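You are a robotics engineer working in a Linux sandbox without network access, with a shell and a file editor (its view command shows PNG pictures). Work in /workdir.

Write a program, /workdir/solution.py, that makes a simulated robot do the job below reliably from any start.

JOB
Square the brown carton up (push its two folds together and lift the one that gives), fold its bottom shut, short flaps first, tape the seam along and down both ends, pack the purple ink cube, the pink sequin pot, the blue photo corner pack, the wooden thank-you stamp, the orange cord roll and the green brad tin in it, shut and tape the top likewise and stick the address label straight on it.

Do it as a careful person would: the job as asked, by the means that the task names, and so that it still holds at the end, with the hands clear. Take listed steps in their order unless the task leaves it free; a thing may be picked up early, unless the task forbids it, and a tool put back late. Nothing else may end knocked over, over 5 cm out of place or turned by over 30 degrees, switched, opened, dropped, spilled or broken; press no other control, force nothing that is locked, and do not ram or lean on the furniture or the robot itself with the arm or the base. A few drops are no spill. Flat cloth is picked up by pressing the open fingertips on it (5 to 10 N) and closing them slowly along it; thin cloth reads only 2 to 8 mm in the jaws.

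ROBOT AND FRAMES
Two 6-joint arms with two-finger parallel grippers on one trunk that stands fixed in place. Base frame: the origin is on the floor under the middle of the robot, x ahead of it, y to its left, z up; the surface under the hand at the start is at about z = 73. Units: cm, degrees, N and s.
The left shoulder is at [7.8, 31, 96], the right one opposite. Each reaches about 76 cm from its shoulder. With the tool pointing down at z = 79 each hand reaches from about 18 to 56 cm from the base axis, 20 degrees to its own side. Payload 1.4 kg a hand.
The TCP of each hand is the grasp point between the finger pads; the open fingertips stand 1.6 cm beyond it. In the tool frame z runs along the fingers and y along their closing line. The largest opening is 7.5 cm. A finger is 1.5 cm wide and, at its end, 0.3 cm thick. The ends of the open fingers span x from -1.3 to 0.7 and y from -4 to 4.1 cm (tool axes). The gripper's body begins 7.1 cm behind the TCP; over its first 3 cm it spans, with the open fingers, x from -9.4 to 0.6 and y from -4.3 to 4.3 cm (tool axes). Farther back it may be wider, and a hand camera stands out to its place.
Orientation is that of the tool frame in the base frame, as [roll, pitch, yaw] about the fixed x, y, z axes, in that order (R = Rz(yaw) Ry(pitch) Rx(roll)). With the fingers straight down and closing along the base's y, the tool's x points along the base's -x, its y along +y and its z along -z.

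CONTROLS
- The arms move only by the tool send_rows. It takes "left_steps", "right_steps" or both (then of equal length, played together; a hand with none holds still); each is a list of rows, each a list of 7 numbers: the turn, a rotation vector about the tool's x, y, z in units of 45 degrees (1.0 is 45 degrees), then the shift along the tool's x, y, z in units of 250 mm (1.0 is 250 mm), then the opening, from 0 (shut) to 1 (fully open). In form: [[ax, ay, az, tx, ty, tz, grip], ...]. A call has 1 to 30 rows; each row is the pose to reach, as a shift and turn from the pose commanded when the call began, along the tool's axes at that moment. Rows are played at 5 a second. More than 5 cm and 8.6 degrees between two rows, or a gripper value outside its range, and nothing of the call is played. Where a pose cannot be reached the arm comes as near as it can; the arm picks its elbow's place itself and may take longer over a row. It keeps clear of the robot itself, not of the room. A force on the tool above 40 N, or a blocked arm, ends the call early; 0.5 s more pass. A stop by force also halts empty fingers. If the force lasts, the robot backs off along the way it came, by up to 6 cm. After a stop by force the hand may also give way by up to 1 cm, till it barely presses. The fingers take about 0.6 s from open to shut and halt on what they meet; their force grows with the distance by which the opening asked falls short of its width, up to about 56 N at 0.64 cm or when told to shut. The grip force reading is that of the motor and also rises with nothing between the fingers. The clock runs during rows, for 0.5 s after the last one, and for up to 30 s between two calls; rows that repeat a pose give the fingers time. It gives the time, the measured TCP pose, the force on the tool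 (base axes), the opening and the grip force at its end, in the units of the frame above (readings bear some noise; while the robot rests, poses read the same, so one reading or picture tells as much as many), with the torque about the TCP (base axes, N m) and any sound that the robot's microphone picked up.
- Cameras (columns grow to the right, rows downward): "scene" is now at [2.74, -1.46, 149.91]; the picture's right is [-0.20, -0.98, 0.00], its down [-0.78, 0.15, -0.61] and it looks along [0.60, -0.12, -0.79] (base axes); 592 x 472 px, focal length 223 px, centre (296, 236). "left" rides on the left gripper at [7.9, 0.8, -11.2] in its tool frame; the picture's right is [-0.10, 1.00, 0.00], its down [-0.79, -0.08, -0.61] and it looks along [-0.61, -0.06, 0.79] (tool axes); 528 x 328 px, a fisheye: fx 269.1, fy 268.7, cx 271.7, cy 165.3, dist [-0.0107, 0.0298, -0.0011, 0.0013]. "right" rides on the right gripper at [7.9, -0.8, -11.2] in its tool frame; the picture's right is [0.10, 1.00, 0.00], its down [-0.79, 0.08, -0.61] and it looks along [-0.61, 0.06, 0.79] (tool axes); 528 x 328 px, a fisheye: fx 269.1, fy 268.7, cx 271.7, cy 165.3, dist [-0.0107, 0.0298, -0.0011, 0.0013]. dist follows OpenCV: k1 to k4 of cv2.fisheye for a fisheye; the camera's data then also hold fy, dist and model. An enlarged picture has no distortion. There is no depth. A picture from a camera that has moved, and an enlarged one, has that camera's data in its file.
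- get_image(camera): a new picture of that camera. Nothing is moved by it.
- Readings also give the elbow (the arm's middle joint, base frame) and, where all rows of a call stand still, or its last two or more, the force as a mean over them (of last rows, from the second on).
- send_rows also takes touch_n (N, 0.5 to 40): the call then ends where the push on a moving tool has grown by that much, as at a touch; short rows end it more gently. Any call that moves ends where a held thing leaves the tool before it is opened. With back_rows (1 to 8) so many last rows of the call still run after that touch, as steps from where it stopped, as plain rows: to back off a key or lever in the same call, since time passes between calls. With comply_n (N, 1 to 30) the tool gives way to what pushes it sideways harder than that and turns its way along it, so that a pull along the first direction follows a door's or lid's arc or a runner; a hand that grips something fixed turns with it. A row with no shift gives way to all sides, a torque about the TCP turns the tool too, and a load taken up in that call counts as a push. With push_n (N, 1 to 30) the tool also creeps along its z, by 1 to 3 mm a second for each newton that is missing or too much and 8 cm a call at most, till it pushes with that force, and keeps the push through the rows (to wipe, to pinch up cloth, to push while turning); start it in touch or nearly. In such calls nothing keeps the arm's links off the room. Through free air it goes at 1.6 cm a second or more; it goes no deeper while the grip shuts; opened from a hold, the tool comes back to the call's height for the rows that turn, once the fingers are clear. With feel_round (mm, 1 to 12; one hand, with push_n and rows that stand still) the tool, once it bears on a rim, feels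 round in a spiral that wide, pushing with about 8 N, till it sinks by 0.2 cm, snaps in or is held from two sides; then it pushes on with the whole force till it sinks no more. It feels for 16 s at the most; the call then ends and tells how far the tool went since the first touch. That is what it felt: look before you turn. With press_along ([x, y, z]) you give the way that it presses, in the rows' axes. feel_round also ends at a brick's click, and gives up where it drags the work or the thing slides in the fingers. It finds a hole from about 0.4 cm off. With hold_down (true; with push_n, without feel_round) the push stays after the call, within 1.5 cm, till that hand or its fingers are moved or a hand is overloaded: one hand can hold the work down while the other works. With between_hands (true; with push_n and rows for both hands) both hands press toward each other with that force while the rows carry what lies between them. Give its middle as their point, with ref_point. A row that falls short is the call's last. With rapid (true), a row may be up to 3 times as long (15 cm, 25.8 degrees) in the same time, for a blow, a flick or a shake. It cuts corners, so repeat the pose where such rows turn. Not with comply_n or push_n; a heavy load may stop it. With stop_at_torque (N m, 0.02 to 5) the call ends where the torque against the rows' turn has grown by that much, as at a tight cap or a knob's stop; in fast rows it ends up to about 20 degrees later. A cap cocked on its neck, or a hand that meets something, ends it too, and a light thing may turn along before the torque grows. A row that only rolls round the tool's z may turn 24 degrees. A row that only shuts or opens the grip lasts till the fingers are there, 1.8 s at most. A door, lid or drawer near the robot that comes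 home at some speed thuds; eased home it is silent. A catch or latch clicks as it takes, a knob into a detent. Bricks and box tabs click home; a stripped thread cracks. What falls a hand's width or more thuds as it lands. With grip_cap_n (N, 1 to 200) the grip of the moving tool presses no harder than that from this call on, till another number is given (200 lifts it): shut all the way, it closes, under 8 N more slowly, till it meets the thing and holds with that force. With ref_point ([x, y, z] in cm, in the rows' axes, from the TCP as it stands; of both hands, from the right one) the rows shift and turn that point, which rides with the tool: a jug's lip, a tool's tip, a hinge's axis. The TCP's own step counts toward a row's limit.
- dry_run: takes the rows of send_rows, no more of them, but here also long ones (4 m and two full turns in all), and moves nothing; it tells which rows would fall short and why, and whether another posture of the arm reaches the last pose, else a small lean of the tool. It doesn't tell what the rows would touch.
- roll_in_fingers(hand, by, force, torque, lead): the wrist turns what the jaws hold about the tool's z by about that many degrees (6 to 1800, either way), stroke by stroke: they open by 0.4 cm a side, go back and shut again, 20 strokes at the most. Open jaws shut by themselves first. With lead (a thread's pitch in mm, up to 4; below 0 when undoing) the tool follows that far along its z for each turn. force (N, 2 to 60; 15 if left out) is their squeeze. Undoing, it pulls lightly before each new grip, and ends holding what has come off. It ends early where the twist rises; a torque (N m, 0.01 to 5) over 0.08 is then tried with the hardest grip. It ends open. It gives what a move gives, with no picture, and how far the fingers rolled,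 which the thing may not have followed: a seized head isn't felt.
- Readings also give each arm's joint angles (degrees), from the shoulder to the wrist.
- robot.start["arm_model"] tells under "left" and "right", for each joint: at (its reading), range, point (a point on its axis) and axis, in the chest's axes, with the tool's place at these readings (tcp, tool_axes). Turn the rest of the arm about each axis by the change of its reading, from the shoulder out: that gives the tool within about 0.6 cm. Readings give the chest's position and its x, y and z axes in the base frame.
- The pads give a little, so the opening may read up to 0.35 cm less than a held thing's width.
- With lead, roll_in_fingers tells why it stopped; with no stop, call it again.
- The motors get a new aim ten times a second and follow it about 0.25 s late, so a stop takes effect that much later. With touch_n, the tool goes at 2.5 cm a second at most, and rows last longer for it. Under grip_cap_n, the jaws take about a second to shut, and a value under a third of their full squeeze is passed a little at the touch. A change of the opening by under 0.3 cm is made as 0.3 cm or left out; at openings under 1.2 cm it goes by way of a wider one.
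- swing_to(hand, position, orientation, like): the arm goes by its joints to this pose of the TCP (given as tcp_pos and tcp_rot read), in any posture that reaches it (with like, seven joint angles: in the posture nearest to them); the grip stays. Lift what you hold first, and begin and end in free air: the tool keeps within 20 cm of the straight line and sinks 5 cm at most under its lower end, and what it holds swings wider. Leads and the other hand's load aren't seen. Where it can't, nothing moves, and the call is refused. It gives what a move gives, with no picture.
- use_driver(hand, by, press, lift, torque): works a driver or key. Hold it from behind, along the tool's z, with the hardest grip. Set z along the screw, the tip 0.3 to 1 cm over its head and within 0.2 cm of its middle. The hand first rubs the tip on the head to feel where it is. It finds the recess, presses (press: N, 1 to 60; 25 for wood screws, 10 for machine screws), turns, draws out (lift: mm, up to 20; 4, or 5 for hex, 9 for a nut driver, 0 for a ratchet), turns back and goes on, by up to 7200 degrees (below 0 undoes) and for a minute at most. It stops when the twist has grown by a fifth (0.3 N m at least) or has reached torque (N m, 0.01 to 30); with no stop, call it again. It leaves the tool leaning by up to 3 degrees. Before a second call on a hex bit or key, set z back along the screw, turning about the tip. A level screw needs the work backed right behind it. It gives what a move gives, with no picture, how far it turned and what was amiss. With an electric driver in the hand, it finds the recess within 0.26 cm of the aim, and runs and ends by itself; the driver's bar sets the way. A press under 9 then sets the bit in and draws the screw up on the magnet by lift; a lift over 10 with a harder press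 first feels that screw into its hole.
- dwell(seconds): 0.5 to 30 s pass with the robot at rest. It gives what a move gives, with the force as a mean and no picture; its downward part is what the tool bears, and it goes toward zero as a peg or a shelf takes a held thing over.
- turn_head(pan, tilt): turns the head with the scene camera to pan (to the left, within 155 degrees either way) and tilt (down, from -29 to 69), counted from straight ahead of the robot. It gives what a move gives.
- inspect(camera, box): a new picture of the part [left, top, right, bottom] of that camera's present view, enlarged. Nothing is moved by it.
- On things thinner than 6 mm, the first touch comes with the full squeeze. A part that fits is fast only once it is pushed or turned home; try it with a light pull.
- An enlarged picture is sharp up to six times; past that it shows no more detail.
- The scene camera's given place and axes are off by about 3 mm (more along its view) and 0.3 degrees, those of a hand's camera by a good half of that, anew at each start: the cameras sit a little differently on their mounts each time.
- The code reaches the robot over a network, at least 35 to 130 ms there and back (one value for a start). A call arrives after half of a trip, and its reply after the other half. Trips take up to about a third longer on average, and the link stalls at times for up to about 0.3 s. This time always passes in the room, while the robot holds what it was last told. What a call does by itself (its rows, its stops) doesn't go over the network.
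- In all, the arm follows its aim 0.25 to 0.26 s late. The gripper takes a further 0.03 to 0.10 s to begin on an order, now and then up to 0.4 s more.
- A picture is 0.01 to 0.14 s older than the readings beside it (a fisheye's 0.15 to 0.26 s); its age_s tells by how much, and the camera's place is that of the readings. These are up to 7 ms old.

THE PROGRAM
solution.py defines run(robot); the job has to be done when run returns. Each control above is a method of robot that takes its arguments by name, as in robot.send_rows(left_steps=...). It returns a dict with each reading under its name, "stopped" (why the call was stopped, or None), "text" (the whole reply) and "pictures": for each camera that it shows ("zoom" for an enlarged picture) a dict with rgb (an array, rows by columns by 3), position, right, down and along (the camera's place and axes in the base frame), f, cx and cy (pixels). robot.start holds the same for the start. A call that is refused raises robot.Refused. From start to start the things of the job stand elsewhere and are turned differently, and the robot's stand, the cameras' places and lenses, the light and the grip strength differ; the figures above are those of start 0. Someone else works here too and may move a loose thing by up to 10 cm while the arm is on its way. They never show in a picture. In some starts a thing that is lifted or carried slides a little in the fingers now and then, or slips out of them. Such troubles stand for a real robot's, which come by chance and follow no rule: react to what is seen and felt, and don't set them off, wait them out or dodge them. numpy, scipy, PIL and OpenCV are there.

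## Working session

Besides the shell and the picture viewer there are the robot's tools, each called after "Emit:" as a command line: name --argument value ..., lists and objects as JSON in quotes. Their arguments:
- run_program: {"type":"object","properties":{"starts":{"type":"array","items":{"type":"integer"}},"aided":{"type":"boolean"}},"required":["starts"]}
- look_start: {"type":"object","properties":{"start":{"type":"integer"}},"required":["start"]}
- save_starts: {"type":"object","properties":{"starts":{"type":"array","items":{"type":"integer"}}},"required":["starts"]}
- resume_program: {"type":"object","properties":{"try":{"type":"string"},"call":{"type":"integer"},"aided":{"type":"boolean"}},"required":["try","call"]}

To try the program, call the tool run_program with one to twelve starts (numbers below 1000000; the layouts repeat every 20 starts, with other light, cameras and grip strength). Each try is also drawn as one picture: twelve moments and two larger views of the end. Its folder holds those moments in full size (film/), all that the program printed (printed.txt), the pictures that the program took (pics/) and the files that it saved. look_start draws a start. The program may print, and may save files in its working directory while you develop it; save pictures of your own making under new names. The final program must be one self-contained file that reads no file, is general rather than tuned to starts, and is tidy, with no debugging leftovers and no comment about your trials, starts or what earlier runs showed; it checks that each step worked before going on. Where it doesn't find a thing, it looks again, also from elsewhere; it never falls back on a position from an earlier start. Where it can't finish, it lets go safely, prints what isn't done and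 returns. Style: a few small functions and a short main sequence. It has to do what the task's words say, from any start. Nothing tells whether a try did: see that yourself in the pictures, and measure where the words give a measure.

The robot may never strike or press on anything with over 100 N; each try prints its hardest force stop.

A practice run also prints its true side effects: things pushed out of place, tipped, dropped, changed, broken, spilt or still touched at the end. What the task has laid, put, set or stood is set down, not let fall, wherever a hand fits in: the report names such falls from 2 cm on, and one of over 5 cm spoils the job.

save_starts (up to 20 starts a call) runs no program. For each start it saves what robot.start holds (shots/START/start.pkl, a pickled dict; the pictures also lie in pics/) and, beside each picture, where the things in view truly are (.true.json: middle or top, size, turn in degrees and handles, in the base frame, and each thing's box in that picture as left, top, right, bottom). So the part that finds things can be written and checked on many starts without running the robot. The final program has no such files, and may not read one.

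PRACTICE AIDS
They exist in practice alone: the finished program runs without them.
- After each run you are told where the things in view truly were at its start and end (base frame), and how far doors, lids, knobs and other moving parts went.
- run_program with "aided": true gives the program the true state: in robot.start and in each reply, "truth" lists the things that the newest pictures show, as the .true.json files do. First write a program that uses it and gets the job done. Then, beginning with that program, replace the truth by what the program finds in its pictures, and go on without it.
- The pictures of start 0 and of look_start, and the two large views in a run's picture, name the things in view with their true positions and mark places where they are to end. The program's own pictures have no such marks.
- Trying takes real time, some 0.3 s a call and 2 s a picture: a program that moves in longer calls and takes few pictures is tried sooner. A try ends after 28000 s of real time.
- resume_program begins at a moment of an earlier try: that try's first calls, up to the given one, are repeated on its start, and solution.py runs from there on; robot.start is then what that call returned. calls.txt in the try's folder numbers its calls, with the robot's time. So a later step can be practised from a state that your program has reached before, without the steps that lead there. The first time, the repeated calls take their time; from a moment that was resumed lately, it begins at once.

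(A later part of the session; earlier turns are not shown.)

```bash
cd /workdir; cat see.py box.py main.py dj.py tdev.py
```

```text
from cam import *


# ---------------------------------------------------------------- finding things

HUB, ROLLER, ROLLER_RADIUS = vec(3.7, .85, 5.3), vec(14.1, -5, 2.85), 1.25


def shades(picture):
    """Images of log brightness, warmth (red over blue) and greenness."""
    red, green, blue = np.log(cv2.GaussianBlur(picture["rgb"].astype(np.float32), (0, 0), .8) + 4).transpose(2, 0, 1)
    return green, red - blue, green - (red + blue) / 2


def sample(image, pixels):
    return ndimage.map_coordinates(image, np.moveaxis(pixels[..., ::-1], -1, 0), order=1, mode="nearest")


def search(score, guess, spread, first=4000, rounds=12):
    """The parameters near guess with the best score(parameters, coarseness), and that score."""
    random = np.random.default_rng(0)
    tried = guess + random.uniform(-1, 1, (first, len(guess))) * spread
    for coarseness in np.geomspace(1, .15, rounds):
        scores = score(tried, coarseness)
        best = tried[np.argsort(-scores)[:20]]
        width = np.minimum(best.std(0), np.asarray(spread) * .2) + np.asarray(spread) * .01 * coarseness
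        others = best[random.integers(0, 20, 300) * random.integers(0, 2, 300)]
        others = others + random.normal(size=others.shape) * width * random.random((300, 1)) * 2
        tried = np.concatenate([best, guess + np.clip(others - guess, -1.3 * np.array(spread), 1.3 * np.array(spread))])
    return best[0], score(best[:1], .5)[0]


def contrast(picture, image, points, outward):
    """How clearly the image is higher inside an outline than outside, on average over the outline's points."""
    inner, outer = (sample(image, project(picture, points + s * outward)) for s in (-1, 1))
    return np.tanh(inner - outer).mean(-1)


def ring(first=0, last=345, count=24):
    return rot(Z, np.linspace(first, last, count)) @ X


def find_rectangle(picture, image, z, half, guess, spread, sides=(0, 1, 2, 3), band=1.6, first=12000):
    """(x, y, yaw) of a level rectangle that is higher in the image than its surroundings by 1, and how well it fits."""
    outward = np.repeat(vec(-X, Y, X, -Y)[list(sides)], 12, 0)
    outline = (outward + np.cross(Z, outward) * np.tile(np.linspace(-.9, .9, 12), len(sides))[:, None]) * (*half, 0)

    def score(poses, coarseness):
        places, turns = np.column_stack([poses[:, :2], np.full(len(poses), z)])[:, None], rot(Z, -poses[:, 2])
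        return contrast(picture, image, places + outline @ turns, band * coarseness * outward @ turns)

    return search(score, guess, spread, first)


def blobs(mask, least):
    """The pixels (column, row) of each connected part of the mask, the largest first."""
    labels, count = ndimage.label(ndimage.binary_opening(mask))
    sizes = np.bincount(labels.ravel(), minlength=2)[1:]
    return [np.argwhere(labels == i + 1)[:, ::-1].astype(float) for i in np.argsort(-sizes) if sizes[i] >= least]


def find_gun(picture):
    """Origin and axes of the tape gun on the table, from its teal hub within the roll and its teal handle, or None."""
    _, warmth, greenness = shades(picture)
    teal = (warmth < -.55) & (greenness > .12)
    handle = np.array(list(itertools.product(range(-15, -3), (-2.8, -1.7, -.6), (1.4, 2.9, 4.4)))) - HUB
    turns = rot(Z, np.arange(-180, 180, .5))
    for part in blobs(teal, 100):
        centre, width, _ = cv2.minAreaRect(np.float32(at_height(picture, part, TABLE + 5.4)[:, :2]))
        hub = vec(*centre, TABLE + HUB[2])
        if 5 < min(width) <= max(width) < 9 and np.median(sample(warmth, project(picture, hub + 4.6 * ring()))) > .5:
            fits = ndimage.gaussian_filter1d(sample(teal * 1., project(picture, hub + handle @ turns.transpose(0, 2, 1))).mean(1), 4)
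            if fits.max() > .2:
                return hub - turns[fits.argmax()] @ HUB, turns[fits.argmax()]
    return None


def fit_pose(picture, outlines, origin, axes, spread):
    """Origin and axes, near these, at which a thing's outlines (image, points, outward) fit best, and how well."""
    def moved(changes):
        return origin + changes[..., :3], Rotation.from_rotvec(changes[..., 3:], degrees=True).as_matrix() @ axes

    def score(changes, coarseness):
        origins, turned = moved(changes)
        turned = turned.transpose(0, 2, 1)
        fits = [contrast(picture, image, origins[:, None] + points @ turned, outward @ turned * coarseness)
                for image, points, outward in outlines]
        return np.mean(fits, 0) - ((changes / spread) ** 2).sum(1) * .009

    change, fit = search(score, np.zeros(6), spread, 12000, 24)
    note("pose", change, fit * 100)
    return *moved(change), fit


def find_held_gun(picture, origin, axes):
    """Origin and axes of the gun in the hand, which are near these, from the outlines of its hub, tape and roller."""
    light, warmth, _ = shades(picture)
    rim = unit(np.cross((origin + axes @ ROLLER - picture["position"]) @ axes, Z))
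    rim, span = rim * np.sign(rim[0]), np.linspace(vec(10.5, -.65, 2.85), vec(13, -5.55, 2.85), 10)
    outlines = [(warmth / .6, HUB + 3.85 * ring(), -ring())] * 2
    outlines += [(-light / .5, ROLLER + 2.45 * Z + 1.2 * ring(), ring()),
                 (warmth / .5, span + 2.42 * Z, Z[None]), (warmth / .5, span - 2.42 * Z, -Z[None]),
                 (warmth / .5, ROLLER + 1.27 * rim + np.linspace(-2, 2, 10)[:, None] * Z, rim[None])]
    origin, axes, fit = fit_pose(picture, outlines, origin, axes, (2.5, 2.5, 2.5, 5.5, 5.5, 5.5))
    if fit < .45:
        raise Failed("the tape gun is not seen in the hand")
    return origin, axes


def find_label(picture, guess, spread):
    """Middle and axes of the label on its feeder; x runs along the label, away from its free end."""
    (x, y, yaw), fit = find_rectangle(picture, shades(picture)[0] / .6, TABLE + 7.5, (5.7, 3.8), guess, spread, band=.9)
    if fit < .55:
        raise Failed("the label is not in view")
    return vec(x, y, TABLE + 7.5), rot(Z, yaw)


class Room:
    """The table and the things round the carton."""

    def __init__(self, picture):
        light, warmth, _ = shades(picture)
        grid = np.stack(np.meshgrid(np.arange(15, 60, .25), np.arange(-70, 30), [TABLE], indexing="ij"), -1)[:, :, 0]
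        profile = np.median(sample(light, project(picture, grid)), 1)
        self.edge = 16.3 + np.argmax(profile[4:] - profile[:-4]) / 4
        self.warmth = np.percentile(sample(warmth, project(picture, grid[grid[:, 0, 0] > self.edge])), 40)
        self.gun = find_gun(picture)
        if not self.gun:
            raise Failed("the tape gun is not in view")
        self.label = find_label(picture, vec(self.edge + 28, 12, 0), (14, 18, 35))
        (x, y, yaw), _ = find_rectangle(picture, -light / .6, TABLE + .8, (7.9, 11.6), vec(self.edge + 13, 16, 0), (12, 18, 90), first=24000)
        self.tray = block((x, y, TABLE), (7.9, 11.6, 1), rot(Z, yaw))
        coolness = np.maximum(self.warmth + .03 - warmth, 0) / .12
        (x, y, yaw), _ = find_rectangle(picture, coolness, TABLE, (2, 21), vec(self.edge + 42, -18, 0), (12, 22, 30), (0, 0, 0, 1, 3), 1.2)
        leaning = rot(Z, yaw) @ rot(Y, 30)
        self.card = block(vec(x, y, TABLE) + leaning @ vec(-.1, 0, 13.8), (2, 22, 16), leaning)
        self.packed, self.gun_there = False, True

    def blocks(self):
        """What the arms have to keep clear of, but for the carton."""
        (label, along), (tray, half, across, _) = self.label, self.tray
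        things = [block((self.edge + 50, 0, TABLE - 10), (51, 100, 10)), *BODY,
                  block((80, 66, 100), (50, 20, 50)), self.card,
                  block(label + along @ vec(2.6, 0, -3.8), (5.9, 6, 3.8), along), block(label, (5.7, 3.8, .1), along),
                  self.tray, block(tray, (6.1, 10, 1 if self.packed else 3.4), across)]
        if self.gun_there:
            origin, axes = self.gun
            things += [block(origin + axes @ vec(3.7, .85, 2.7), (5, 2.1, 2.8), axes @ rot(Z, a)) for a in (0, 45, 90, 135)]
            things += [block(origin + axes @ vec(-8.9, -1.7, 2.9), (6.5, 1.2, 1.7), axes),
                       block(origin + axes @ vec(12, -2.5, 2.8), (4.5, 1.5, 2.8), axes @ rot(Z, -55))]
        return things
from see import *


# ---------------------------------------------------------------- the carton

LONG, WIDE, HIGH, FLAP, CARD = 22.0, 15.0, 10.1, 7.5, .35
FLAT, LYING, BOTTOM_UP, LYING_TAPED, UPRIGHT = range(5)
OPEN, HALF_SHUT, AJAR, SHUT = (0, 0, 0, 0), (0, 0, 90, 90), (50, 50, 90, 90), (90, 90, 90, 90)


class Carton:
    """The carton on the table: x runs away from the robot, y along its long walls, z up from the table."""

    def __init__(self, x, y, yaw, stance, flaps=OPEN, skew=0.0):
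        self.foot, self.yaw, self.axes = vec(x, y, TABLE), yaw, rot(Z, yaw)
        self.stance, self.flaps, self.skew, self.progress = stance, flaps, skew, (stance, sum(flaps))
        self.rim = HIGH + FLAP * (stance == BOTTOM_UP)
        self.top = self.rim + .3

    def folded(self, flaps):
        return Carton(*self.foot[:2], self.yaw, self.stance, flaps)

    def toward(self, other, share):
        return Carton(*(self.foot + (other.foot - self.foot) * share)[:2], self.yaw + (other.yaw - self.yaw) * share, self.stance)

    def off(self, other):
        """How far it is from the other place: the distance, plus 0.4 cm for each degree."""
        return np.linalg.norm(self.foot - other.foot) + .4 * abs(self.yaw - other.yaw)

    def at(self, x, y, z):
        return self.foot + self.axes @ vec(x, y, z)

    def box(self, low, high):
        low, high = vec(*low), vec(*high)
        return block(self.at(*(low + high) / 2), (high - low) / 2, self.axes)

    def blocks(self):
        """The room that the carton takes."""
        if self.stance == FLAT:
            return [self.box((-12.6, -26, 0), (12.6, 11, 1.2))]
        if self.stance in (LYING, LYING_TAPED):
            return [self.box((-12.6, -11.4, 0), (12.6 if self.stance == LYING else 5.4, 11.4, 15.7))]
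        return [self.box((-7.9, -11.4, 0), (7.9, 11.4, self.top + FLAP * cos(min(self.flaps))))]


def panels(stance, shapes):
    """Corners of the four walls and their flaps, hinge first, for rows of (x, y, yaw, skew, four flap angles)."""
    outward, reach = vec(-X, X, Y, -Y), vec(WIDE, WIDE, LONG, LONG)[:, None] / 2 + CARD
    along = np.cross(Z, outward) * (reach[::-1] - .2)
    low = FLAP if stance in (LYING, BOTTOM_UP) else .2
    rim = np.broadcast_to(outward * reach + (low + HIGH) * Z, (len(shapes), 4, 3))
    flaps = FLAP * (cos(shapes[:, 4:, None]) * Z - sin(shapes[:, 4:, None]) * outward)
    quads = np.concatenate([np.stack([rim - along, rim + along, rim + along + way, rim - along + way], 2)
                            for way in (-(low + HIGH) * Z, flaps)], 1)
    quads[..., 1] += quads[..., 0] * sin(shapes[:, 3, None, None])
    if stance in (LYING, LYING_TAPED):
        quads = (quads - (low + HIGH / 2) * Z) @ rot(Y, 90) + (WIDE / 2 + CARD) * Z
    if stance == FLAT:
        quads = vec((-12.6, -25.9, .9), (-12.6, 10.9, .9), (12.6, 10.9, .9), (12.6, -25.9, .9))
    return quads @ rot(Z, -shapes[:, 2])[:, None] + (shapes[:, :3] * (1, 1, 0) + TABLE * Z)[:, None, None]


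def in_sight(eye, points, quads):
    """Which points are hidden from the eye by none of the quadrangles."""
    sides = np.stack(np.broadcast_arrays((quads[:, 1] - quads[:, 0]), quads[:, 3] - quads[:, 0], unit(points - eye)[:, None]), -1)
    u, v, depth = np.moveaxis((np.linalg.pinv(sides) @ (points[:, None] - quads[:, 0])[..., None])[..., 0], -1, 0)
    return ~((np.abs(u - .5) < .51) & (np.abs(v - .5) < .51) & (depth > .7)).any(1)


def find_carton(picture, guess, reach, table):
    """The carton near the guess, and how well its edges fit those in the picture that border on something warmer than the table."""
    light, warmth, _ = shades(picture)
    brown = np.maximum(np.clip((warmth - table - .03) / .08, 0, 1), np.clip((light - 5.1) * 2, 0, .6))
    eye, shape = picture["position"], vec(*guess.foot[:2], guess.yaw, 0, *guess.flaps)
    edges = [(panel, side, (side + 1) % 4, t) for panel in range(8) for side in range(4)
             if side or panel > 3 and guess.flaps[panel - 4]
             for t in np.linspace(.12, .88, 4 if side % 2 else 9 - panel % 4 // 2 * 3)]
    if guess.stance == FLAT:
        edges = [(0, side, (side + 1) % 4, t) for side in range(4) for t in np.linspace(.05, .95, 12)]

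    def outline(shapes, chosen):
        quads, (panel, first, last) = panels(guess.stance, shapes), chosen[:, :3].T.astype(int)
        ways = quads[:, panel, last] - quads[:, panel, first]
        return quads[:, panel, first] + ways * chosen[:, 3:], ways

    for band, spread, count in ((1.6, (reach, reach, 3 * reach, 0, 0, 0, 0, 0), 1300 + 2 * reach ** 3),
                                (.9, (1, 1, 4, 8, 20, 20, 20, 20), 1000)):
        chosen = np.array(edges)
        chosen = chosen[in_sight(eye, outline(shape[None], chosen)[0][0], panels(guess.stance, shape[None])[0])]

        def score(shapes, coarseness):
            points, ways = outline(shapes, chosen)
            across = unit(np.cross(ways, points - eye)) * band * coarseness
            pixels = project(picture, np.stack([points - across, points + across]))
            steps = [np.diff(sample(image, pixels), axis=0)[0] / size for image, size in ((light, .5), (warmth, .13))]
            fits = np.tanh(np.hypot(*steps)) * (.2 + .8 * sample(brown, pixels).max(0))
            return fits.mean(1) - np.abs(shapes[:, 3:] - (0, *guess.flaps)).sum(1) * 3e-4

        shape, fit = search(score, shape, spread, count, 16)
    return Carton(*shape[:3], guess.stance, guess.flaps, shape[3]), fit


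# ---------------------------------------------------------------- what all steps share

class Job:
    """The arms, the head camera and what is known of the table."""

    def __init__(self, robot):
        self.arms, self.tries = Arms(robot), 0

    def look_round(self):
        for hand in HANDS:
            self.arms.travel(hand, forward(hand, PARK[hand])[:2], 1, [block((50, 0, TABLE - 10), (100, 100, 20))])
        for pan, tilt in ((-15, 55), (-25, 50), (-5, 60)):
            self.eye = Eye(self.arms, pan, tilt)
            try:
                self.room = Room(self.eye.look(corners(vec(48, -15, TABLE), (32, 55, 0))))
                self.gun_home = self.gun_stand = self.room.gun
                return self.locate(Carton(self.room.edge + 18, -17, 0, FLAT), reach=18)
            except Failed as failure:
                print("Looking again:", failure)
        raise Failed("the things of the job are not all in view")

    def look_at_carton(self, guesses, reach):
        return self.eye.look(np.concatenate([corners(middle, half + (reach / 2 + 2, reach / 2 + 2, 1), axes)
                                             for guess in guesses for middle, half, axes, _ in guess.blocks()]))

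    def locate(self, *guesses, reach=12):
        """Find the carton as the one of these guesses that fits a new picture best."""
        for reach in (reach, 22):
            picture = self.look_at_carton(guesses, reach)
            found = [find_carton(picture, guess, reach, self.room.warmth) for guess in guesses]
            carton, fit = max(found, key=lambda each: each[1])
            seen(carton, picture, guesses, [f for _, f in found])
            if fit > .52:
                self.carton = carton
                return
        raise Failed("the carton is not in view")

    def confirm(self):
        """See that the carton has stayed where it was while the hands came."""
        picture = self.look_at_carton([self.carton], 12)
        (_, here), (carton, there) = (find_carton(picture, self.carton, reach, self.room.warmth) for reach in (.5, 12))
        seen(carton, picture, [self.carton], [there]); note("confirm", here * 100, there * 100)
        if there > max(.52, here + .05) and carton.off(self.carton) > 3.5:
            raise Failed("the carton has been moved")

    def locate_gun(self):
        for middle, half in ((self.room.gun[0] + 3 * Z, (24, 22, 3)), (vec(48, -25, TABLE), (32, 55, 0))):
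            gun = find_gun(self.eye.look(corners(middle, half)))
            if gun:
                self.room.gun = gun
                return gun
        raise Failed("the tape gun is not in view")

    def blocks(self):
        return self.room.blocks() + self.carton.blocks()

    def travel(self, hand, goal, grip):
        self.arms.travel(hand, goal, grip, self.blocks())

    def park(self, *hands):
        for hand in hands or HANDS:
            goal = forward(hand, PARK[hand])[:2]
            if np.linalg.norm(self.arms.aim[hand][0] - goal[0]) > 1:
                self.travel(hand, goal, self.arms.grip[hand])

    def lying_place(self):
        """Where the carton can lean to the left, and the left hand gets at its near end."""
        carton = self.carton
        return Carton(np.clip(carton.foot[0], max(42, self.room.edge + 12), 51), -22.5, np.clip(carton.yaw, -10, 0), LYING)

    def middle_place(self, stance):
        """Where both hands reach into the carton."""
        far = max(0, self.room.edge - 32)
        return Carton(41 + 1.1 * far, -15.5 + .5 * far, 3 + 1.8 * far, stance)

    def taping_place(self, stance):
        """Where the right arm passes the left one with the gun."""
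        return Carton(max(42, self.room.edge + 11), -18.5, 37, stance)

    def packing_place(self):
        """Where the right hand fits into the carton either way round."""
        return Carton(max(42, self.room.edge + 10), -25, 7, UPRIGHT)
from cal import *


# ---------------------------------------------------------------- the job

def let_go(job):
    """Ease the hands off what they touch, put the gun down and park them."""
    arms = job.arms
    for hand in HANDS:
        p, axes = arms.pose(hand)
        grip = arms.grip[hand] if arms.load[hand] else max(arms.grip[hand], .3)
        if np.linalg.norm(p - forward(hand, PARK[hand])[0]) > 3:
            arms.play({hand: [(p, axes, grip)] * 3 + [(p - 2 * axes @ Z + 2 * Z, axes), (p - 3 * axes @ Z + 5 * Z, axes)]}, 1.5)
    job.park("left")
    if not job.room.gun_there:
        lay_gun(job, job.gun_stand)
    job.park("right")


def attempt(job, step, *arguments):
    """Do a step and park the hands; whether it went through."""
    stage(step.__name__)
    try:
        step(job, *arguments)
        job.park()
        return True
    except Failed as failure:
        print(f"A setback in {step.__name__}: {failure}")
        note("SETBACK", failure)
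        let_go(job)
        return False


def change(job, step, goal, *others, within=np.inf):
    """Repeat a step until the carton is seen to be as its goal."""
    job.tries = 0
    while job.carton.progress < goal.progress or job.carton.off(goal) > within + 1.5 * job.tries:
        if job.tries == 5:
            raise Failed(f"{step.__name__} does not work")
        before = job.carton
        attempt(job, step, goal)
        job.locate(goal, before, *others)
        job.tries += 1


def prepare(job):
    job.look_round()
    stage("calibrate")
    calibrate(job)
    stage("move_gun")
    job.gun_stand = find_stand(job)
    move_gun(job, job.gun_stand)
    job.locate(job.carton)


def set_up(job):
    change(job, square_up, job.lying_place())
    change(job, stand_up, job.middle_place(BOTTOM_UP))


def hold_and_tape(job):
    hold_seam(job)
    stage("gun")
    if not take_gun(job, WORKING_GRIP):
        raise Failed("the tape gun does not come into the hand")
    stage("tape")
    tape_seam(job)
    lay_gun(job, job.gun_stand)


def bring(job, place, within):
    change(job, slide, place.folded(job.carton.flaps), within=within)


def seal(job):
    """Shut the carton's upper end, short flaps first, and tape it."""
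    stance, job.first_end = job.carton.stance, 0
    for step, flaps in ((fold_short_flaps, HALF_SHUT), (fold_long_flaps, AJAR)):
        bring(job, job.middle_place(stance), 4)
        change(job, step, job.carton.folded(flaps))
    for _ in range(8):
        if job.carton.flaps == AJAR:
            bring(job, job.taping_place(stance), 3)
        move_gun(job, job.gun_stand)
        done = attempt(job, hold_and_tape)
        job.locate(job.carton)
        if done and seam_is_taped(job):
            return
    raise Failed("the seam is not taped")


def turn_over(job):
    lying = Carton(*job.carton.at(0, 3, 0)[:2], job.carton.yaw + 5, LYING_TAPED)
    change(job, quarter_turn, lying, Carton(*lying.foot[:2], lying.yaw, UPRIGHT))
    change(job, quarter_turn, job.packing_place())
    bring(job, job.packing_place(), 6)


def pack_all(job):
    items = ITEMS
    for slots in (SLOTS, [MIDDLE_SLOT] * 6):
        for item, slot in zip(items, slots):
            if not any(attempt(job, pack, item, slot) for _ in range(2)):
                raise Failed(f"the {item.name} is not packed")
        items = left_behind(job)
    if items:
        raise Failed(f"the {items[0].name} is not packed")
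    job.arms.play({hand: [job.arms.aim[hand]] for hand in HANDS}, grip_cap_n=200)
    job.room.packed = True
    job.locate(job.carton)


def tidy_up(job):
    move_gun(job, job.gun_home)


STEPS = (("find the things", prepare), ("square the carton up", set_up), ("shut and tape the bottom", seal), ("turn the carton over", turn_over),
         ("pack the items", pack_all), ("shut and tape the top", seal), ("stick the label on", stick_label), ("put the tape gun back", tidy_up))


def run(robot):
    job = Job(robot)
    watch(job)
    for i, (_, step) in enumerate(STEPS):
        try:
            stage(step.__name__)
            step(job)
        except Failed as failure:
            print(f"Stopped, because {failure}. Not done:", "; ".join(name for name, _ in STEPS[i:]))
            with contextlib.suppress(Failed, AttributeError):
                let_go(job)
                tidy_up(job)
            return
    print("The carton is packed, taped and labelled.")
from main import *
def true_carton(stance):
    T=TRUTH['_now']; t=T['brown carton']; yaw=wrap(t['yaw']+90,180); C=rot(Z,yaw)
    o=np.array(t['centre'])+(C@rot(Y,90*max(0,stance-1))@[0,0,7.65] if stance else 0)
    return Carton(o[0],o[1],yaw,stance)
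def keep(name,*a): pickle.dump((*a,TRUTH.get('_now')),open(f'{name}{CALLS[0]}.pkl','wb'))
def seen(c,picture,guesses,fits):
    T=TRUTH.get('_now',{}); e=''; guess=guesses[int(np.argmax(fits))]
    if 'brown carton' in T: t=true_carton(c.stance); e=vec(*(c.foot-t.foot)[:2],c.yaw-t.yaw); state()
    note('carton',c.progress,c.foot[:2],c.yaw,'skew',float(c.skew),'fit',(np.array(fits)*100).round(),'moved',vec(*(c.foot-guess.foot)[:2],c.yaw-guess.yaw),'err',e)
    pickle.dump(dict(pic=picture,truth=T,stance=c.stance,flaps=tuple(guess.flaps),guess=(*guess.foot[:2],guess.yaw)),open(f'look{CALLS[0]}.pkl','wb'))
def true_roller(r):
    T=TRUTH.get('_now',{})
    if 'teal tape gun' not in T or 'brown carton' not in T: return ''
    o,R=true_gun(T['teal tape gun'],r.arms.pose('right')[1]@r.grip.T); c=true_carton(r.job.carton.stance)
    return (o+R@ROLLER-c.at(0,0,c.top))@c.axes
def seen_gun(r,picture,origin,axes):
    c=r.job.carton; note('roller seen',(origin+axes@ROLLER-c.at(0,0,c.top))@c.axes,'true',true_roller(r))
    pickle.dump(dict(pic=picture,pose=r.arms.pose('right'),truth=TRUTH.get('_now')),open(f'gun{CALLS[0]}.pkl','wb'))
def watch(job): LAST['job']=job
def resumed(robot,run,call):
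    """a Job as it was at that call of that run"""
    d=glob.glob(f'/workdir/runs/{run}_start{start_no()}')[0]; A=pickle.load(open(d+'/aims.pkl','rb'))
    aim,grip,blob,trim=A[call]; TRIM.update(trim); job=Job(robot); watch(job); CALLS[0]=call; AIMS.update({k:v for k,v in A.items() if k<=call})
    TRUTH['_now']={t['name']:t for t in robot.start.get('truth') or []}
    c,room,job.arms.load,rest=pickle.loads(blob); job.__dict__.update(rest); job.arms.aim,job.arms.grip=dict(aim),dict(grip)
    job.room=Room.__new__(Room); job.room.__dict__=room; job.carton=Carton(*c)
    job.eye=Eye.__new__(Eye); job.eye.arms=job.arms; job.eye.whole=pickle.load(open(d+'/whole.pkl','rb')); pickle.dump(job.eye.whole,open('whole.pkl','wb'))
    return job
from dj import *
def brief():
    T=TRUTH.get('_now',{}); t=T.get('brown carton',{})
    return f"C{t.get('centre')} {t.get('yaw')} {t.get('tilt')} "+' '.join(f"{k.split()[2][0]}{t['now']:.0f}" for k,t in T.items() if 'flap' in k and k.split()[2] in('front','back') and t['now']>5)
def thing(word):
    return ' '.join(f"{t.get('centre')} yaw {t.get('yaw')} tilt {t.get('tilt')} z {t.get('foot_top_z')}" for k,t in TRUTH.get('_now',{}).items() if word in k)
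```

```bash
cd /workdir; cat job.py
```

```text
from box import *


# ---------------------------------------------------------------- squaring the carton up

TIP = vec(-.25, 0, 1.6)
CORNER = vec(.5, 0, 1.6)
PAD = vec(.5, -3.75, 1.6)
FOLD_TIPS = {"left": CORNER, "right": PAD}


def placed(point, axes, at):
    """The tool pose that puts the tool's point `at` on this point."""
    return point - axes @ at, axes


def fold(angle, inward=0.0):
    """Where the right fold is, from the middle of the lowest wall, when the walls stand at this angle."""
    return vec(0, -LONG / 2 - (WIDE - inward) * cos(angle), CARD + (WIDE - inward) * sin(angle))


def left_of_fold(carton, x=0, lean=35, pitch=30):
    return [placed(carton.at(x, y, 0), tool(carton.yaw, -lean, pitch), CORNER) for y in (12.3, 11)]


def stand_tips(job, goals):
    """Stand the fingertips on the table in these poses (position, axes, grip); the heights that they read there."""
    arms = job.arms
    for hand, (p, axes, grip) in goals.items():
        job.travel(hand, (p + 6 * Z, axes), grip)
    job.confirm()
    arms.play({hand: [(p + 1.3 * Z, axes)] for hand, (p, axes, _) in goals.items()}, 2)
    arms.settle({hand: (p + .9 * Z, axes) for hand, (p, axes, _) in goals.items()}, .25)
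    return {hand: arms.touch_down(hand, FOLD_TIPS[hand]) for hand in goals}


def make_room(job):
    """Push the flat carton to the right, if the left hand cannot lean beside it."""
    arms, carton, blocks = job.arms, job.carton, job.room.blocks()

    def poses(lean, pitch, roll):
        return [placed(carton.at(0, y, z), tool(carton.yaw, -lean, pitch, roll), TIP) for y, z in ((12.4 + roll / 130, 0), (4, 0), (4, 4))]

    if hardship("left", [left_of_fold(carton)], 0, blocks, room=2)[0] > 0:
        start, end, _ = poses(*easiest("left", ((-8, 0, 8, 16), range(10, 61, 4), (0, 90)), poses, 0, blocks,
                                       lambda lean, pitch, roll: abs(lean - 8) + pitch / 5 + roll / 9))
        stand_tips(job, {"left": (*start, 0)})
        for by in (.65 * Z, end[0] - start[0], 4 * Z):
            arms.shift(1, left=by)
        job.locate(Carton(*carton.at(0, -7.3, 0)[:2], carton.yaw, FLAT))


def take_folds(job):
    """Stand a fingertip beside each fold of the flat carton; the heights that they read on the table."""
    carton, blocks = job.carton, job.room.blocks()

    def left(*slant):
        return left_of_fold(carton, *slant)

    def right(x, lean, pitch):
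        axes = tool(carton.yaw, lean, pitch)
        poses = [placed(carton.at(x, 0, 0) + carton.axes @ shift, axes, PAD) for shift in (-27.2 * Y, fold(14), fold(90), fold(145))]
        return poses + [braced("right", *poses[1], (19 * carton.axes @ Y, PAD))]

    places = 0, -2, 2, -3.5, 3.5
    first = easiest("left", (places, (35, 28), (20, 30, 40)), left, 0, blocks, lambda x, lean, pitch: abs(x) * 2 - lean + abs(pitch - 30) / 5)
    second = easiest("right", (places, (20, 16, 12), (20, 30, 40, 50)), right, 1, blocks, lambda x, lean, pitch: abs(x) * 2 - lean * 2 + pitch / 3)
    return stand_tips(job, {"left": (*left(*first)[0], 0), "right": (*right(*second)[0], 1)})


def meet_folds(job, heights):
    """Bring the fingertips against the folds at these heights; the right hand's pose at the touch."""
    arms, along = job.arms, job.carton.axes @ Y

    def errors():
        return {hand: np.clip(heights[hand] - arms.point(hand, at)[2], -.5, 1) * Z for hand, at in FOLD_TIPS.items()}

    def lag():
        p, axes = arms.aim["right"]
        return (p + axes @ PAD - arms.point("right", PAD)) @ along

    for _ in range(3):
        arms.shift(**errors())
    arms.shift(.5, left=-1.3 * along, right=.4 * along + errors()["right"])
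    arms.shift(left=errors()["left"] - .5 * Z, right=.7 * errors()["right"])
    free = lag()
    for _ in range(10):
        arms.shift(right=.4 * along + .7 * errors()["right"] * (lag() - free < .25))
        note("meet", lag() - free, arms.point("right", PAD)[2] - heights["right"], arms.force("right"), arms.force("left"))
        if lag() - free > .6:
            return arms.aim["right"][0] - (lag() - free) * along, arms.aim["right"][1]
    raise Failed("the fingers do not meet the folds")


def moved_with(pose, old, new):
    """A hand's pose after it has gone along with the carton from an old place to a new one."""
    turn = new.axes @ old.axes.T
    return new.foot + turn @ (pose[0] - old.foot), turn @ pose[1]


def pushing(carton, touch, angle, force):
    """The right hand's pose that pushes on its fold when the walls stand at this angle."""
    return braced("right", touch[0] + carton.axes @ (fold(angle) - fold(2)), touch[1], (force * carton.axes @ Y, PAD))


def pop_open(job, touch):
    """Push the folds together while lifting the right one."""
    arms, carton = job.arms, job.carton
    path = [pushing(carton, touch, angle, np.interp(angle, (2, 6, 11, 17, 35, 55), (2, 7, 19, 19, 10, 6))) for angle in range(4, 65, 3)]
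    for part in (path[:3], path[3:6], path[6:12], path[12:]):
        arms.play({"right": part}, 1.5, 3)
        note(wall_angle(), arms.force("right"), arms.force("left"), arms.point("right", PAD)[2])
    span = np.linalg.norm(arms.point("right", PAD) - arms.point("left", CORNER))
    note("span", span)
    if span > 34.5 or arms.force("right") @ carton.axes @ Y > -2:
        arms.play({"right": [pushing(carton, touch, angle, force) for angle, force in ((40, 2), (20, 3), (8, 3), (6, -1))]}, 1.5, 3)
        raise Failed("the carton does not open")


def carry_open(job, touch, goal):
    """Take the half open carton to the goal between the fingertips, raising its walls to past upright."""
    arms, start = job.arms, job.carton
    arms.shift(1.5, left=2 * Z)
    foot, paths = arms.aim["left"], {"left": [], "right": []}
    for share in np.linspace(0, 1, 11)[1:]:
        place = start.toward(goal, min(1, share * 1.25))
        paths["left"].append(moved_with((foot[0] + share * Z, foot[1]), start, place))
        paths["right"].append(pushing(place, moved_with((touch[0] - .3 * share * Z, touch[1]), start, place), 64 + 34 * share, 6))
    arms.play(paths, 1.5, 3)
    show(arms, "98", "right", at=PAD); state()
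    for _ in range(4):
        if arms.force("right")[2] < 5:
            arms.shift(right=-.25 * Z)
    show(arms, "press", "right", at=PAD); state()
    arms.shift(left=arms.aim["left"][1] @ vec(0, 0, -8) + 6 * Z)
    job.carton = goal
    job.park("left")


def lean_over(job, start, end):
    """With a fingertip bearing on the top of the lying carton, lean its walls from start to end and let them back."""
    arms, carton, step = job.arms, job.carton, 4.5
    axes, lowest = arms.aim["right"][1], arms.point("right", PAD)[2] - WIDE * (sin(start) - sin(end))
    way_back = []
    for angle in np.arange(start, end + 3 * step, step):
        wall = carton.axes @ vec(0, -cos(angle), sin(angle))
        way_back.insert(0, (arms.aim["right"][0] + wall * (1 + abs(end - angle) / 40), axes))
        easing = np.clip((arms.force("right") @ wall - 7) / 25, -.2, .5)
        arms.shift(right=carton.axes @ (fold(angle + step) - fold(angle)) + easing * wall)
        note("lean", angle + step, wall_angle(), arms.force("right"), arms.point("right", PAD)[2] - lowest)
        if arms.point("right", PAD)[2] < lowest + .35 or angle > 115 and np.linalg.norm(arms.force("right")) > 12:
            break
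    arms.call("dwell", seconds=30)
    state()
    arms.play({"right": way_back + [(way_back[-1][0] + 4 * Z, axes)]}, 1.5)


def square_up(job, goal):
    """Open the flat carton into a tube, and bend its creases so far that they spring back to square."""
    make_room(job)
    floor = take_folds(job)
    touch = meet_folds(job, {"left": floor["left"] + .2, "right": floor["right"] + (1, .85, 1.15)[job.tries % 3]})
    pop_open(job, touch)
    carry_open(job, touch, goal)
    lean_over(job, 95, 134)


# ---------------------------------------------------------------- turning the carton over

HEEL = vec(-1, 0, 1.6)
MIDDLE = {BOTTOM_UP: FLAP + HIGH / 2, LYING_TAPED: CARD + WIDE / 2, UPRIGHT: (CARD + HIGH) / 2}
SQUEEZE = 9.0


def cone(spread, swing):
    """A tool that points to the right, but for a spread toward ahead (swing 0) or down (swing 90)."""
    slant = vec(cos(swing), 0, -sin(swing))
    z, x = sin(spread) * slant - cos(spread) * Y, cos(spread) * slant + sin(spread) * Y
    return np.column_stack([x, np.cross(z, x), z])


def stand_up(job, goal):
    """Pinch the upper flap of the carton's open end, lift it, and roll the carton onto its other end as goal."""
    arms, carton, blocks = job.arms, job.carton, job.room.blocks()
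    height, depth = 1.5 * CARD + WIDE, MIDDLE[goal.stance] + HIGH / 2
    first = carton.at(-HIGH / 2, 0, height)
    rolling = [goal.at(*(rot(Y, tilt) @ vec(-depth, 0, height) - (WIDE / 2 + CARD) * X)) for tilt in (65, 72, 78, 84, 90)]
    top = TABLE + np.hypot(depth, height) + 1.3
    hinges = [first]
    for t, rise in ((.15, .4), (.3, .75), (.5, 1), (.75, 1), (1, .9)):
        hinges.append((first + (rolling[0] - first) * t) * (1, 1, 0) + Z * (first[2] + (top - first[2]) * rise))
    hinges += rolling
    yaws = np.interp(range(11), (0, 5), (carton.yaw, goal.yaw))

    def poses(spread, swing, y):
        swings = np.interp(range(11), (0, 2, 5, 6, 10), (swing, swing + 5, 76, 77, 86))
        path = [placed(hinge + rot(Z, yaw) @ (rot(Y, angle) @ vec(-4.3, y, 0)), rot(Z, yaw) @ cone(spread, angle), TIP)
                for hinge, yaw, angle in zip(hinges, yaws, swings)]
        edge, slant = carton.at(-HIGH / 2 - FLAP, y, height + .7), carton.axes @ rot(Y, swing) @ X
        return [placed(edge + deep * slant, path[0][1], TIP) for deep in (-3, 3.2)] + path

    path = poses(*easiest("left", ((40, 50, 60, 70), (20, 28, 36), (0, 2.5, 5)), poses, .8, blocks,
                          lambda spread, swing, y: abs(spread - 50) / 5 + swing / 2 + y))
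    job.travel("left", path[0], .8)
    arms.settle({"left": path[0]}, .3)
    sag = arms.aim["left"][0] - path[0][0]
    path = [(p + sag, axes) for p, axes in path]
    arms.play({"left": path[1:2]}, 1.5)
    arms.play({"left": [(*path[1], .4), (*path[2], .1), (*path[2], 0), (*path[2], 0)]}, 1)
    note(arms.opening("left")); state()
    for part in (path[3:5], path[5:8], path[8:9], path[9:]):
        arms.play({"left": part}, 1.5, 4)
        note(arms.force("left")); state()
    p, axes = path[-1]
    arms.play({"left": [(p, axes, .5), (p + goal.axes @ vec(-.8, 0, .6), axes, .9),
                        (p + goal.axes @ vec(-1, 1, 1.2), axes, .9), (p + goal.axes @ vec(-.8, 4, 6), axes, .9)]}, 1.5)
    state()
    job.carton = goal


def quarter_turn(job, goal):
    """Take the taped carton between two fingertips, off its middle, so that it swings over as it is lifted."""
    arms, carton, blocks = job.arms, job.carton, job.room.blocks()
    spot = vec(-4.5, 0, -.2) if carton.stance == BOTTOM_UP else vec(-4, 0, -.2)
    start, end = carton.at(*spot + MIDDLE[carton.stance] * Z), goal.at(*rot(Y, 90) @ spot + MIDDLE[goal.stance] * Z)
    top = TABLE + np.hypot(start[2] - TABLE, end[2] - TABLE) + 1.8
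    way = [start, start + 1.5 * Z, start * (1, 1, 0) + (top - 2) * Z]
    way += [(start + (end - 5 * goal.axes @ X - start) * t) * (1, 1, 0) + top * Z for t in (.2, .6, 1)]
    way += [end + goal.axes @ vec(x, 0, z) for x, z in ((-3, top - 2 - end[2]), (-1, 2), (-.4, 1), (0, .4), (0, -.2))]
    frames = rot(Z, np.interp(range(len(way)), (2, 5), (carton.yaw, goal.yaw)))

    def holding(hand, depth, lean, pitch):
        return [placed(p + axes @ Y * SIDE[hand] * (LONG / 2 + CARD - depth), axes @ tool(0, -SIDE[hand] * lean, pitch),
                       CORNER if pitch > 0 else HEEL) for p, axes in zip(way, frames)]

    slants = {hand: easiest(hand, ((45, 55, 65), (-25, -12, 12, 25, 38, 50)), lambda *slant: holding(hand, 0, *slant) + holding(hand, -4, *slant),
                            0, blocks, lambda lean, pitch: abs(pitch) / 3 + abs(lean - 55) / 5) for hand in HANDS}

    def squeeze(depth, i, force):
        arms.play({hand: [braced(hand, *holding(hand, depth, *slants[hand])[i], (-SIDE[hand] * force * frames[i] @ Y, TIP))]
                   for hand in HANDS}, 1, 3)
        note(round(depth, 1), arms.force("left"), arms.force("right"), *[(arms.point(h, TIP) - way[i]) @ frames[i] for h in HANDS], brief(), *extra(arms.reading))
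        return (arms.force("left") - arms.force("right")) @ frames[i] @ Y / 2

    for hand in HANDS:
        job.travel(hand, holding(hand, -4, *slants[hand])[0], 0)
    squeeze(-1.5, 0, 0)
    for depth in np.arange(0, 2.1, .4):
        if squeeze(depth, 0, 2) > 3:
            break
    for i in (0, *range(len(way))):
        push = squeeze(depth, i, SQUEEZE)
        if push < 3 or i > 7 and (arms.force("left") + arms.force("right"))[2] > 7:
            break
        depth += np.clip((SQUEEZE - push) / 15, -.3, .3)
    squeeze(depth, i, 0)
    squeeze(-4, i, 0)
    job.carton = goal


def slide(job, goal):
    """Pinch a long flap, from above if it stands and from its end if it is ajar, and slide the carton to the goal."""
    arms, carton = job.arms, job.carton
    ajar = carton.flaps[0]
    places, grip = [carton.toward(goal, share) for share in (0, 0, .25, .5, .75, 1, 1)], .5 if ajar else .8

    def poses(side, lean, y, roll):
        flap = rot(Y, -side * ajar)
        pinch = vec(side * (WIDE + CARD) / 2, y, carton.rim) + flap @ Z * (5.6 if ajar else 4.5)
        axes = flap @ tool(0, -lean, 0, roll)
        back = -5 * axes @ Z if ajar else 6 * Z
        return [placed(place.at(*pinch + out * back), place.axes @ axes, TIP) for place, out in zip(places, (1, 0, 0, 0, 0, 0, 1))]

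    options = ((-1, 1), (55, 65, 75), (8.8,), (90, -90)) if ajar else ((-1,), (20, 30, 40, 50), (0, 3, 6), (90,))
    path = poses(*easiest("left", options, poses, grip, job.room.blocks(), lambda side, lean, y, roll: lean / 5 + y))
    job.travel("left", path[0], grip)
    job.confirm()
    arms.settle({"left": path[0]}, .3)
    sag = arms.aim["left"][0] - path[0][0]
    path = [(p + sag, axes) for p, axes in path]
    arms.play({"left": path[1:2]}, 1.5)
    arms.play({"left": [(*path[1], grip) for grip in (.4, .3, .15, 0, 0)]})
    note("pinch", arms.opening("left"), arms.force("left"), brief())
    arms.play({"left": path[2:-1]}, 1, 3)
    note("slid", arms.opening("left"), arms.force("left"), brief())
    arms.jaws(left=grip - .2)
    arms.play({"left": path[-1:]}, 1.5)
    job.carton = goal


# ---------------------------------------------------------------- shutting an end

def on_flap(hinge, outward, angle, radius):
    """A point on the outer face of a flap that is folded by this angle."""
    return hinge + (CARD * cos(angle) - radius * sin(angle)) * outward + (radius * cos(angle) + CARD * sin(angle)) * Z


def fold_short_flaps(job, goal):
    """Fold both short flaps in as far as they go and hold them there, so that they spring back to level."""
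    arms, carton, blocks = job.arms, job.carton, job.room.blocks()
    rim = carton.rim
    long_flaps = [carton.box((s * 7.7 - .2, -11, 0), (s * 7.7 + .2, 11, rim + FLAP)) for s in (1, -1)]

    def arc(hand, pitch, angles=(-18, 90, 135)):
        outward = SIDE[hand] * carton.axes @ Y
        axes = tool(carton.yaw, -30 * SIDE[hand], pitch, 90 * SIDE[hand])
        return [placed(on_flap(carton.at(0, SIDE[hand] * LONG / 2, rim - CARD), outward, angle, 5.6), axes, TIP) for angle in angles]

    pitch = {hand: easiest(hand, ((0, 4, 8, 12, 16),), lambda pitch: arc(hand, pitch), .6, blocks + long_flaps,
                           lambda pitch: pitch * 2, room=1)[0] for hand in HANDS}
    for hand in HANDS:
        job.travel(hand, arc(hand, pitch[hand], [-35])[0], .6)
    offsets = {hand: np.zeros(3) for hand in HANDS}
    for angle in (-20, -10, 0, 6, 12, 18, 24, 32, 40, 50, 60, 70, 80, 90, 100, 110, 118, 125, 130, 135, 140):
        arms.track({hand: arc(hand, pitch[hand], [angle])[0] for hand in HANDS}, dict.fromkeys(HANDS, TIP), offsets)
        if angle > 85 and angle % 10 == 0 and angle not in range(100, 135): note(angle, arms.force("left"), arms.force("right"), offsets["left"], offsets["right"]); state()
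        if max(np.linalg.norm(arms.force(hand)) for hand in HANDS) > 14:
            if angle < 120:
                raise Failed("the short flaps do not fold")
            break
    arms.call("dwell", seconds=20)
    arms.play({hand: arc(hand, pitch[hand], range(120, 29, -15)) for hand in HANDS}, 2)
    arms.shift(left=3 * Z, right=3 * Z)
    job.carton = goal


def fold_long_flaps(job, goal):
    """Fold both long flaps down together under the fingers' sloping sides, so that the carton does not slide, and hold them a while."""
    arms, carton = job.arms, job.carton

    def pose(hand, angle, above, lean, pitch, roll):
        slope = min(26, 90 - angle)
        x = (WIDE + CARD) / 2 - FLAP * sin(angle) + 2.1 * cos(slope)
        z = carton.top + FLAP * cos(angle) - 2.1 * sin(slope) + above
        return placed(carton.at(SIDE[hand] * x, SIDE[hand] * 2, z), tool(carton.yaw, -SIDE[hand] * lean, pitch, roll + 180 * (hand == "left")), HEEL)

    slants = {hand: easiest(hand, ((48, 52, 56), range(0, 13, 4), (-6, -12, -18, -24)),
                            lambda *slant: [pose(hand, angle, above, *slant) for angle, above in ((-10, 2), (90, 0))],
                            0, job.room.blocks(), lambda lean, pitch, roll: lean / 2 + 4 * pitch + abs(roll + 12)) for hand in HANDS}

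    def poses(angle, above=0):
        return {hand: pose(hand, angle, above, *slants[hand]) for hand in HANDS}

    for hand, above in poses(-10, 2.5).items():
        job.travel(hand, above, 0)
    job.confirm()
    tips, offsets = dict.fromkeys(HANDS, HEEL), dict.fromkeys(HANDS, np.zeros(3))
    arms.track(poses(-10, 1.3), tips, offsets)
    for angle in (-10, -4, 1, 6, 11, 16, 21, 27, 34, 41, 47, 53, 60, 68, 76, 83, 88, 90):
        before = dict(offsets)
        arms.track(poses(angle), tips, offsets)
        for hand in HANDS * (angle > 55):
            flap = carton.axes @ vec(-SIDE[hand] * sin(angle), 0, cos(angle))
            excess = arms.force(hand) @ flap - np.interp(angle, (60, 90), (4, 2))
            outward = (offsets[hand] - before[hand]) @ flap
            offsets[hand] = offsets[hand] + flap * (min(max(outward, excess / 14), .5) - outward)
        note(angle, *[arms.force(h) @ carton.axes for h in HANDS], *[(arms.point(h, HEEL) - poses(angle)[h][0] - poses(angle)[h][1] @ HEEL) @ carton.axes for h in HANDS], brief())
        if max(np.linalg.norm(arms.force(hand)) for hand in HANDS) > 25:
            if angle < 75:
                raise Failed("the long flaps do not fold")
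            break
    arms.call("dwell", seconds=20)
    for way_back in ((80, .5), (62, 1), (40, 2)):
        arms.play({hand: [back] for hand, back in poses(*way_back).items()}, 1.5)
        note("back", arms.force("left"), arms.force("right"), brief())
    job.carton = goal
```

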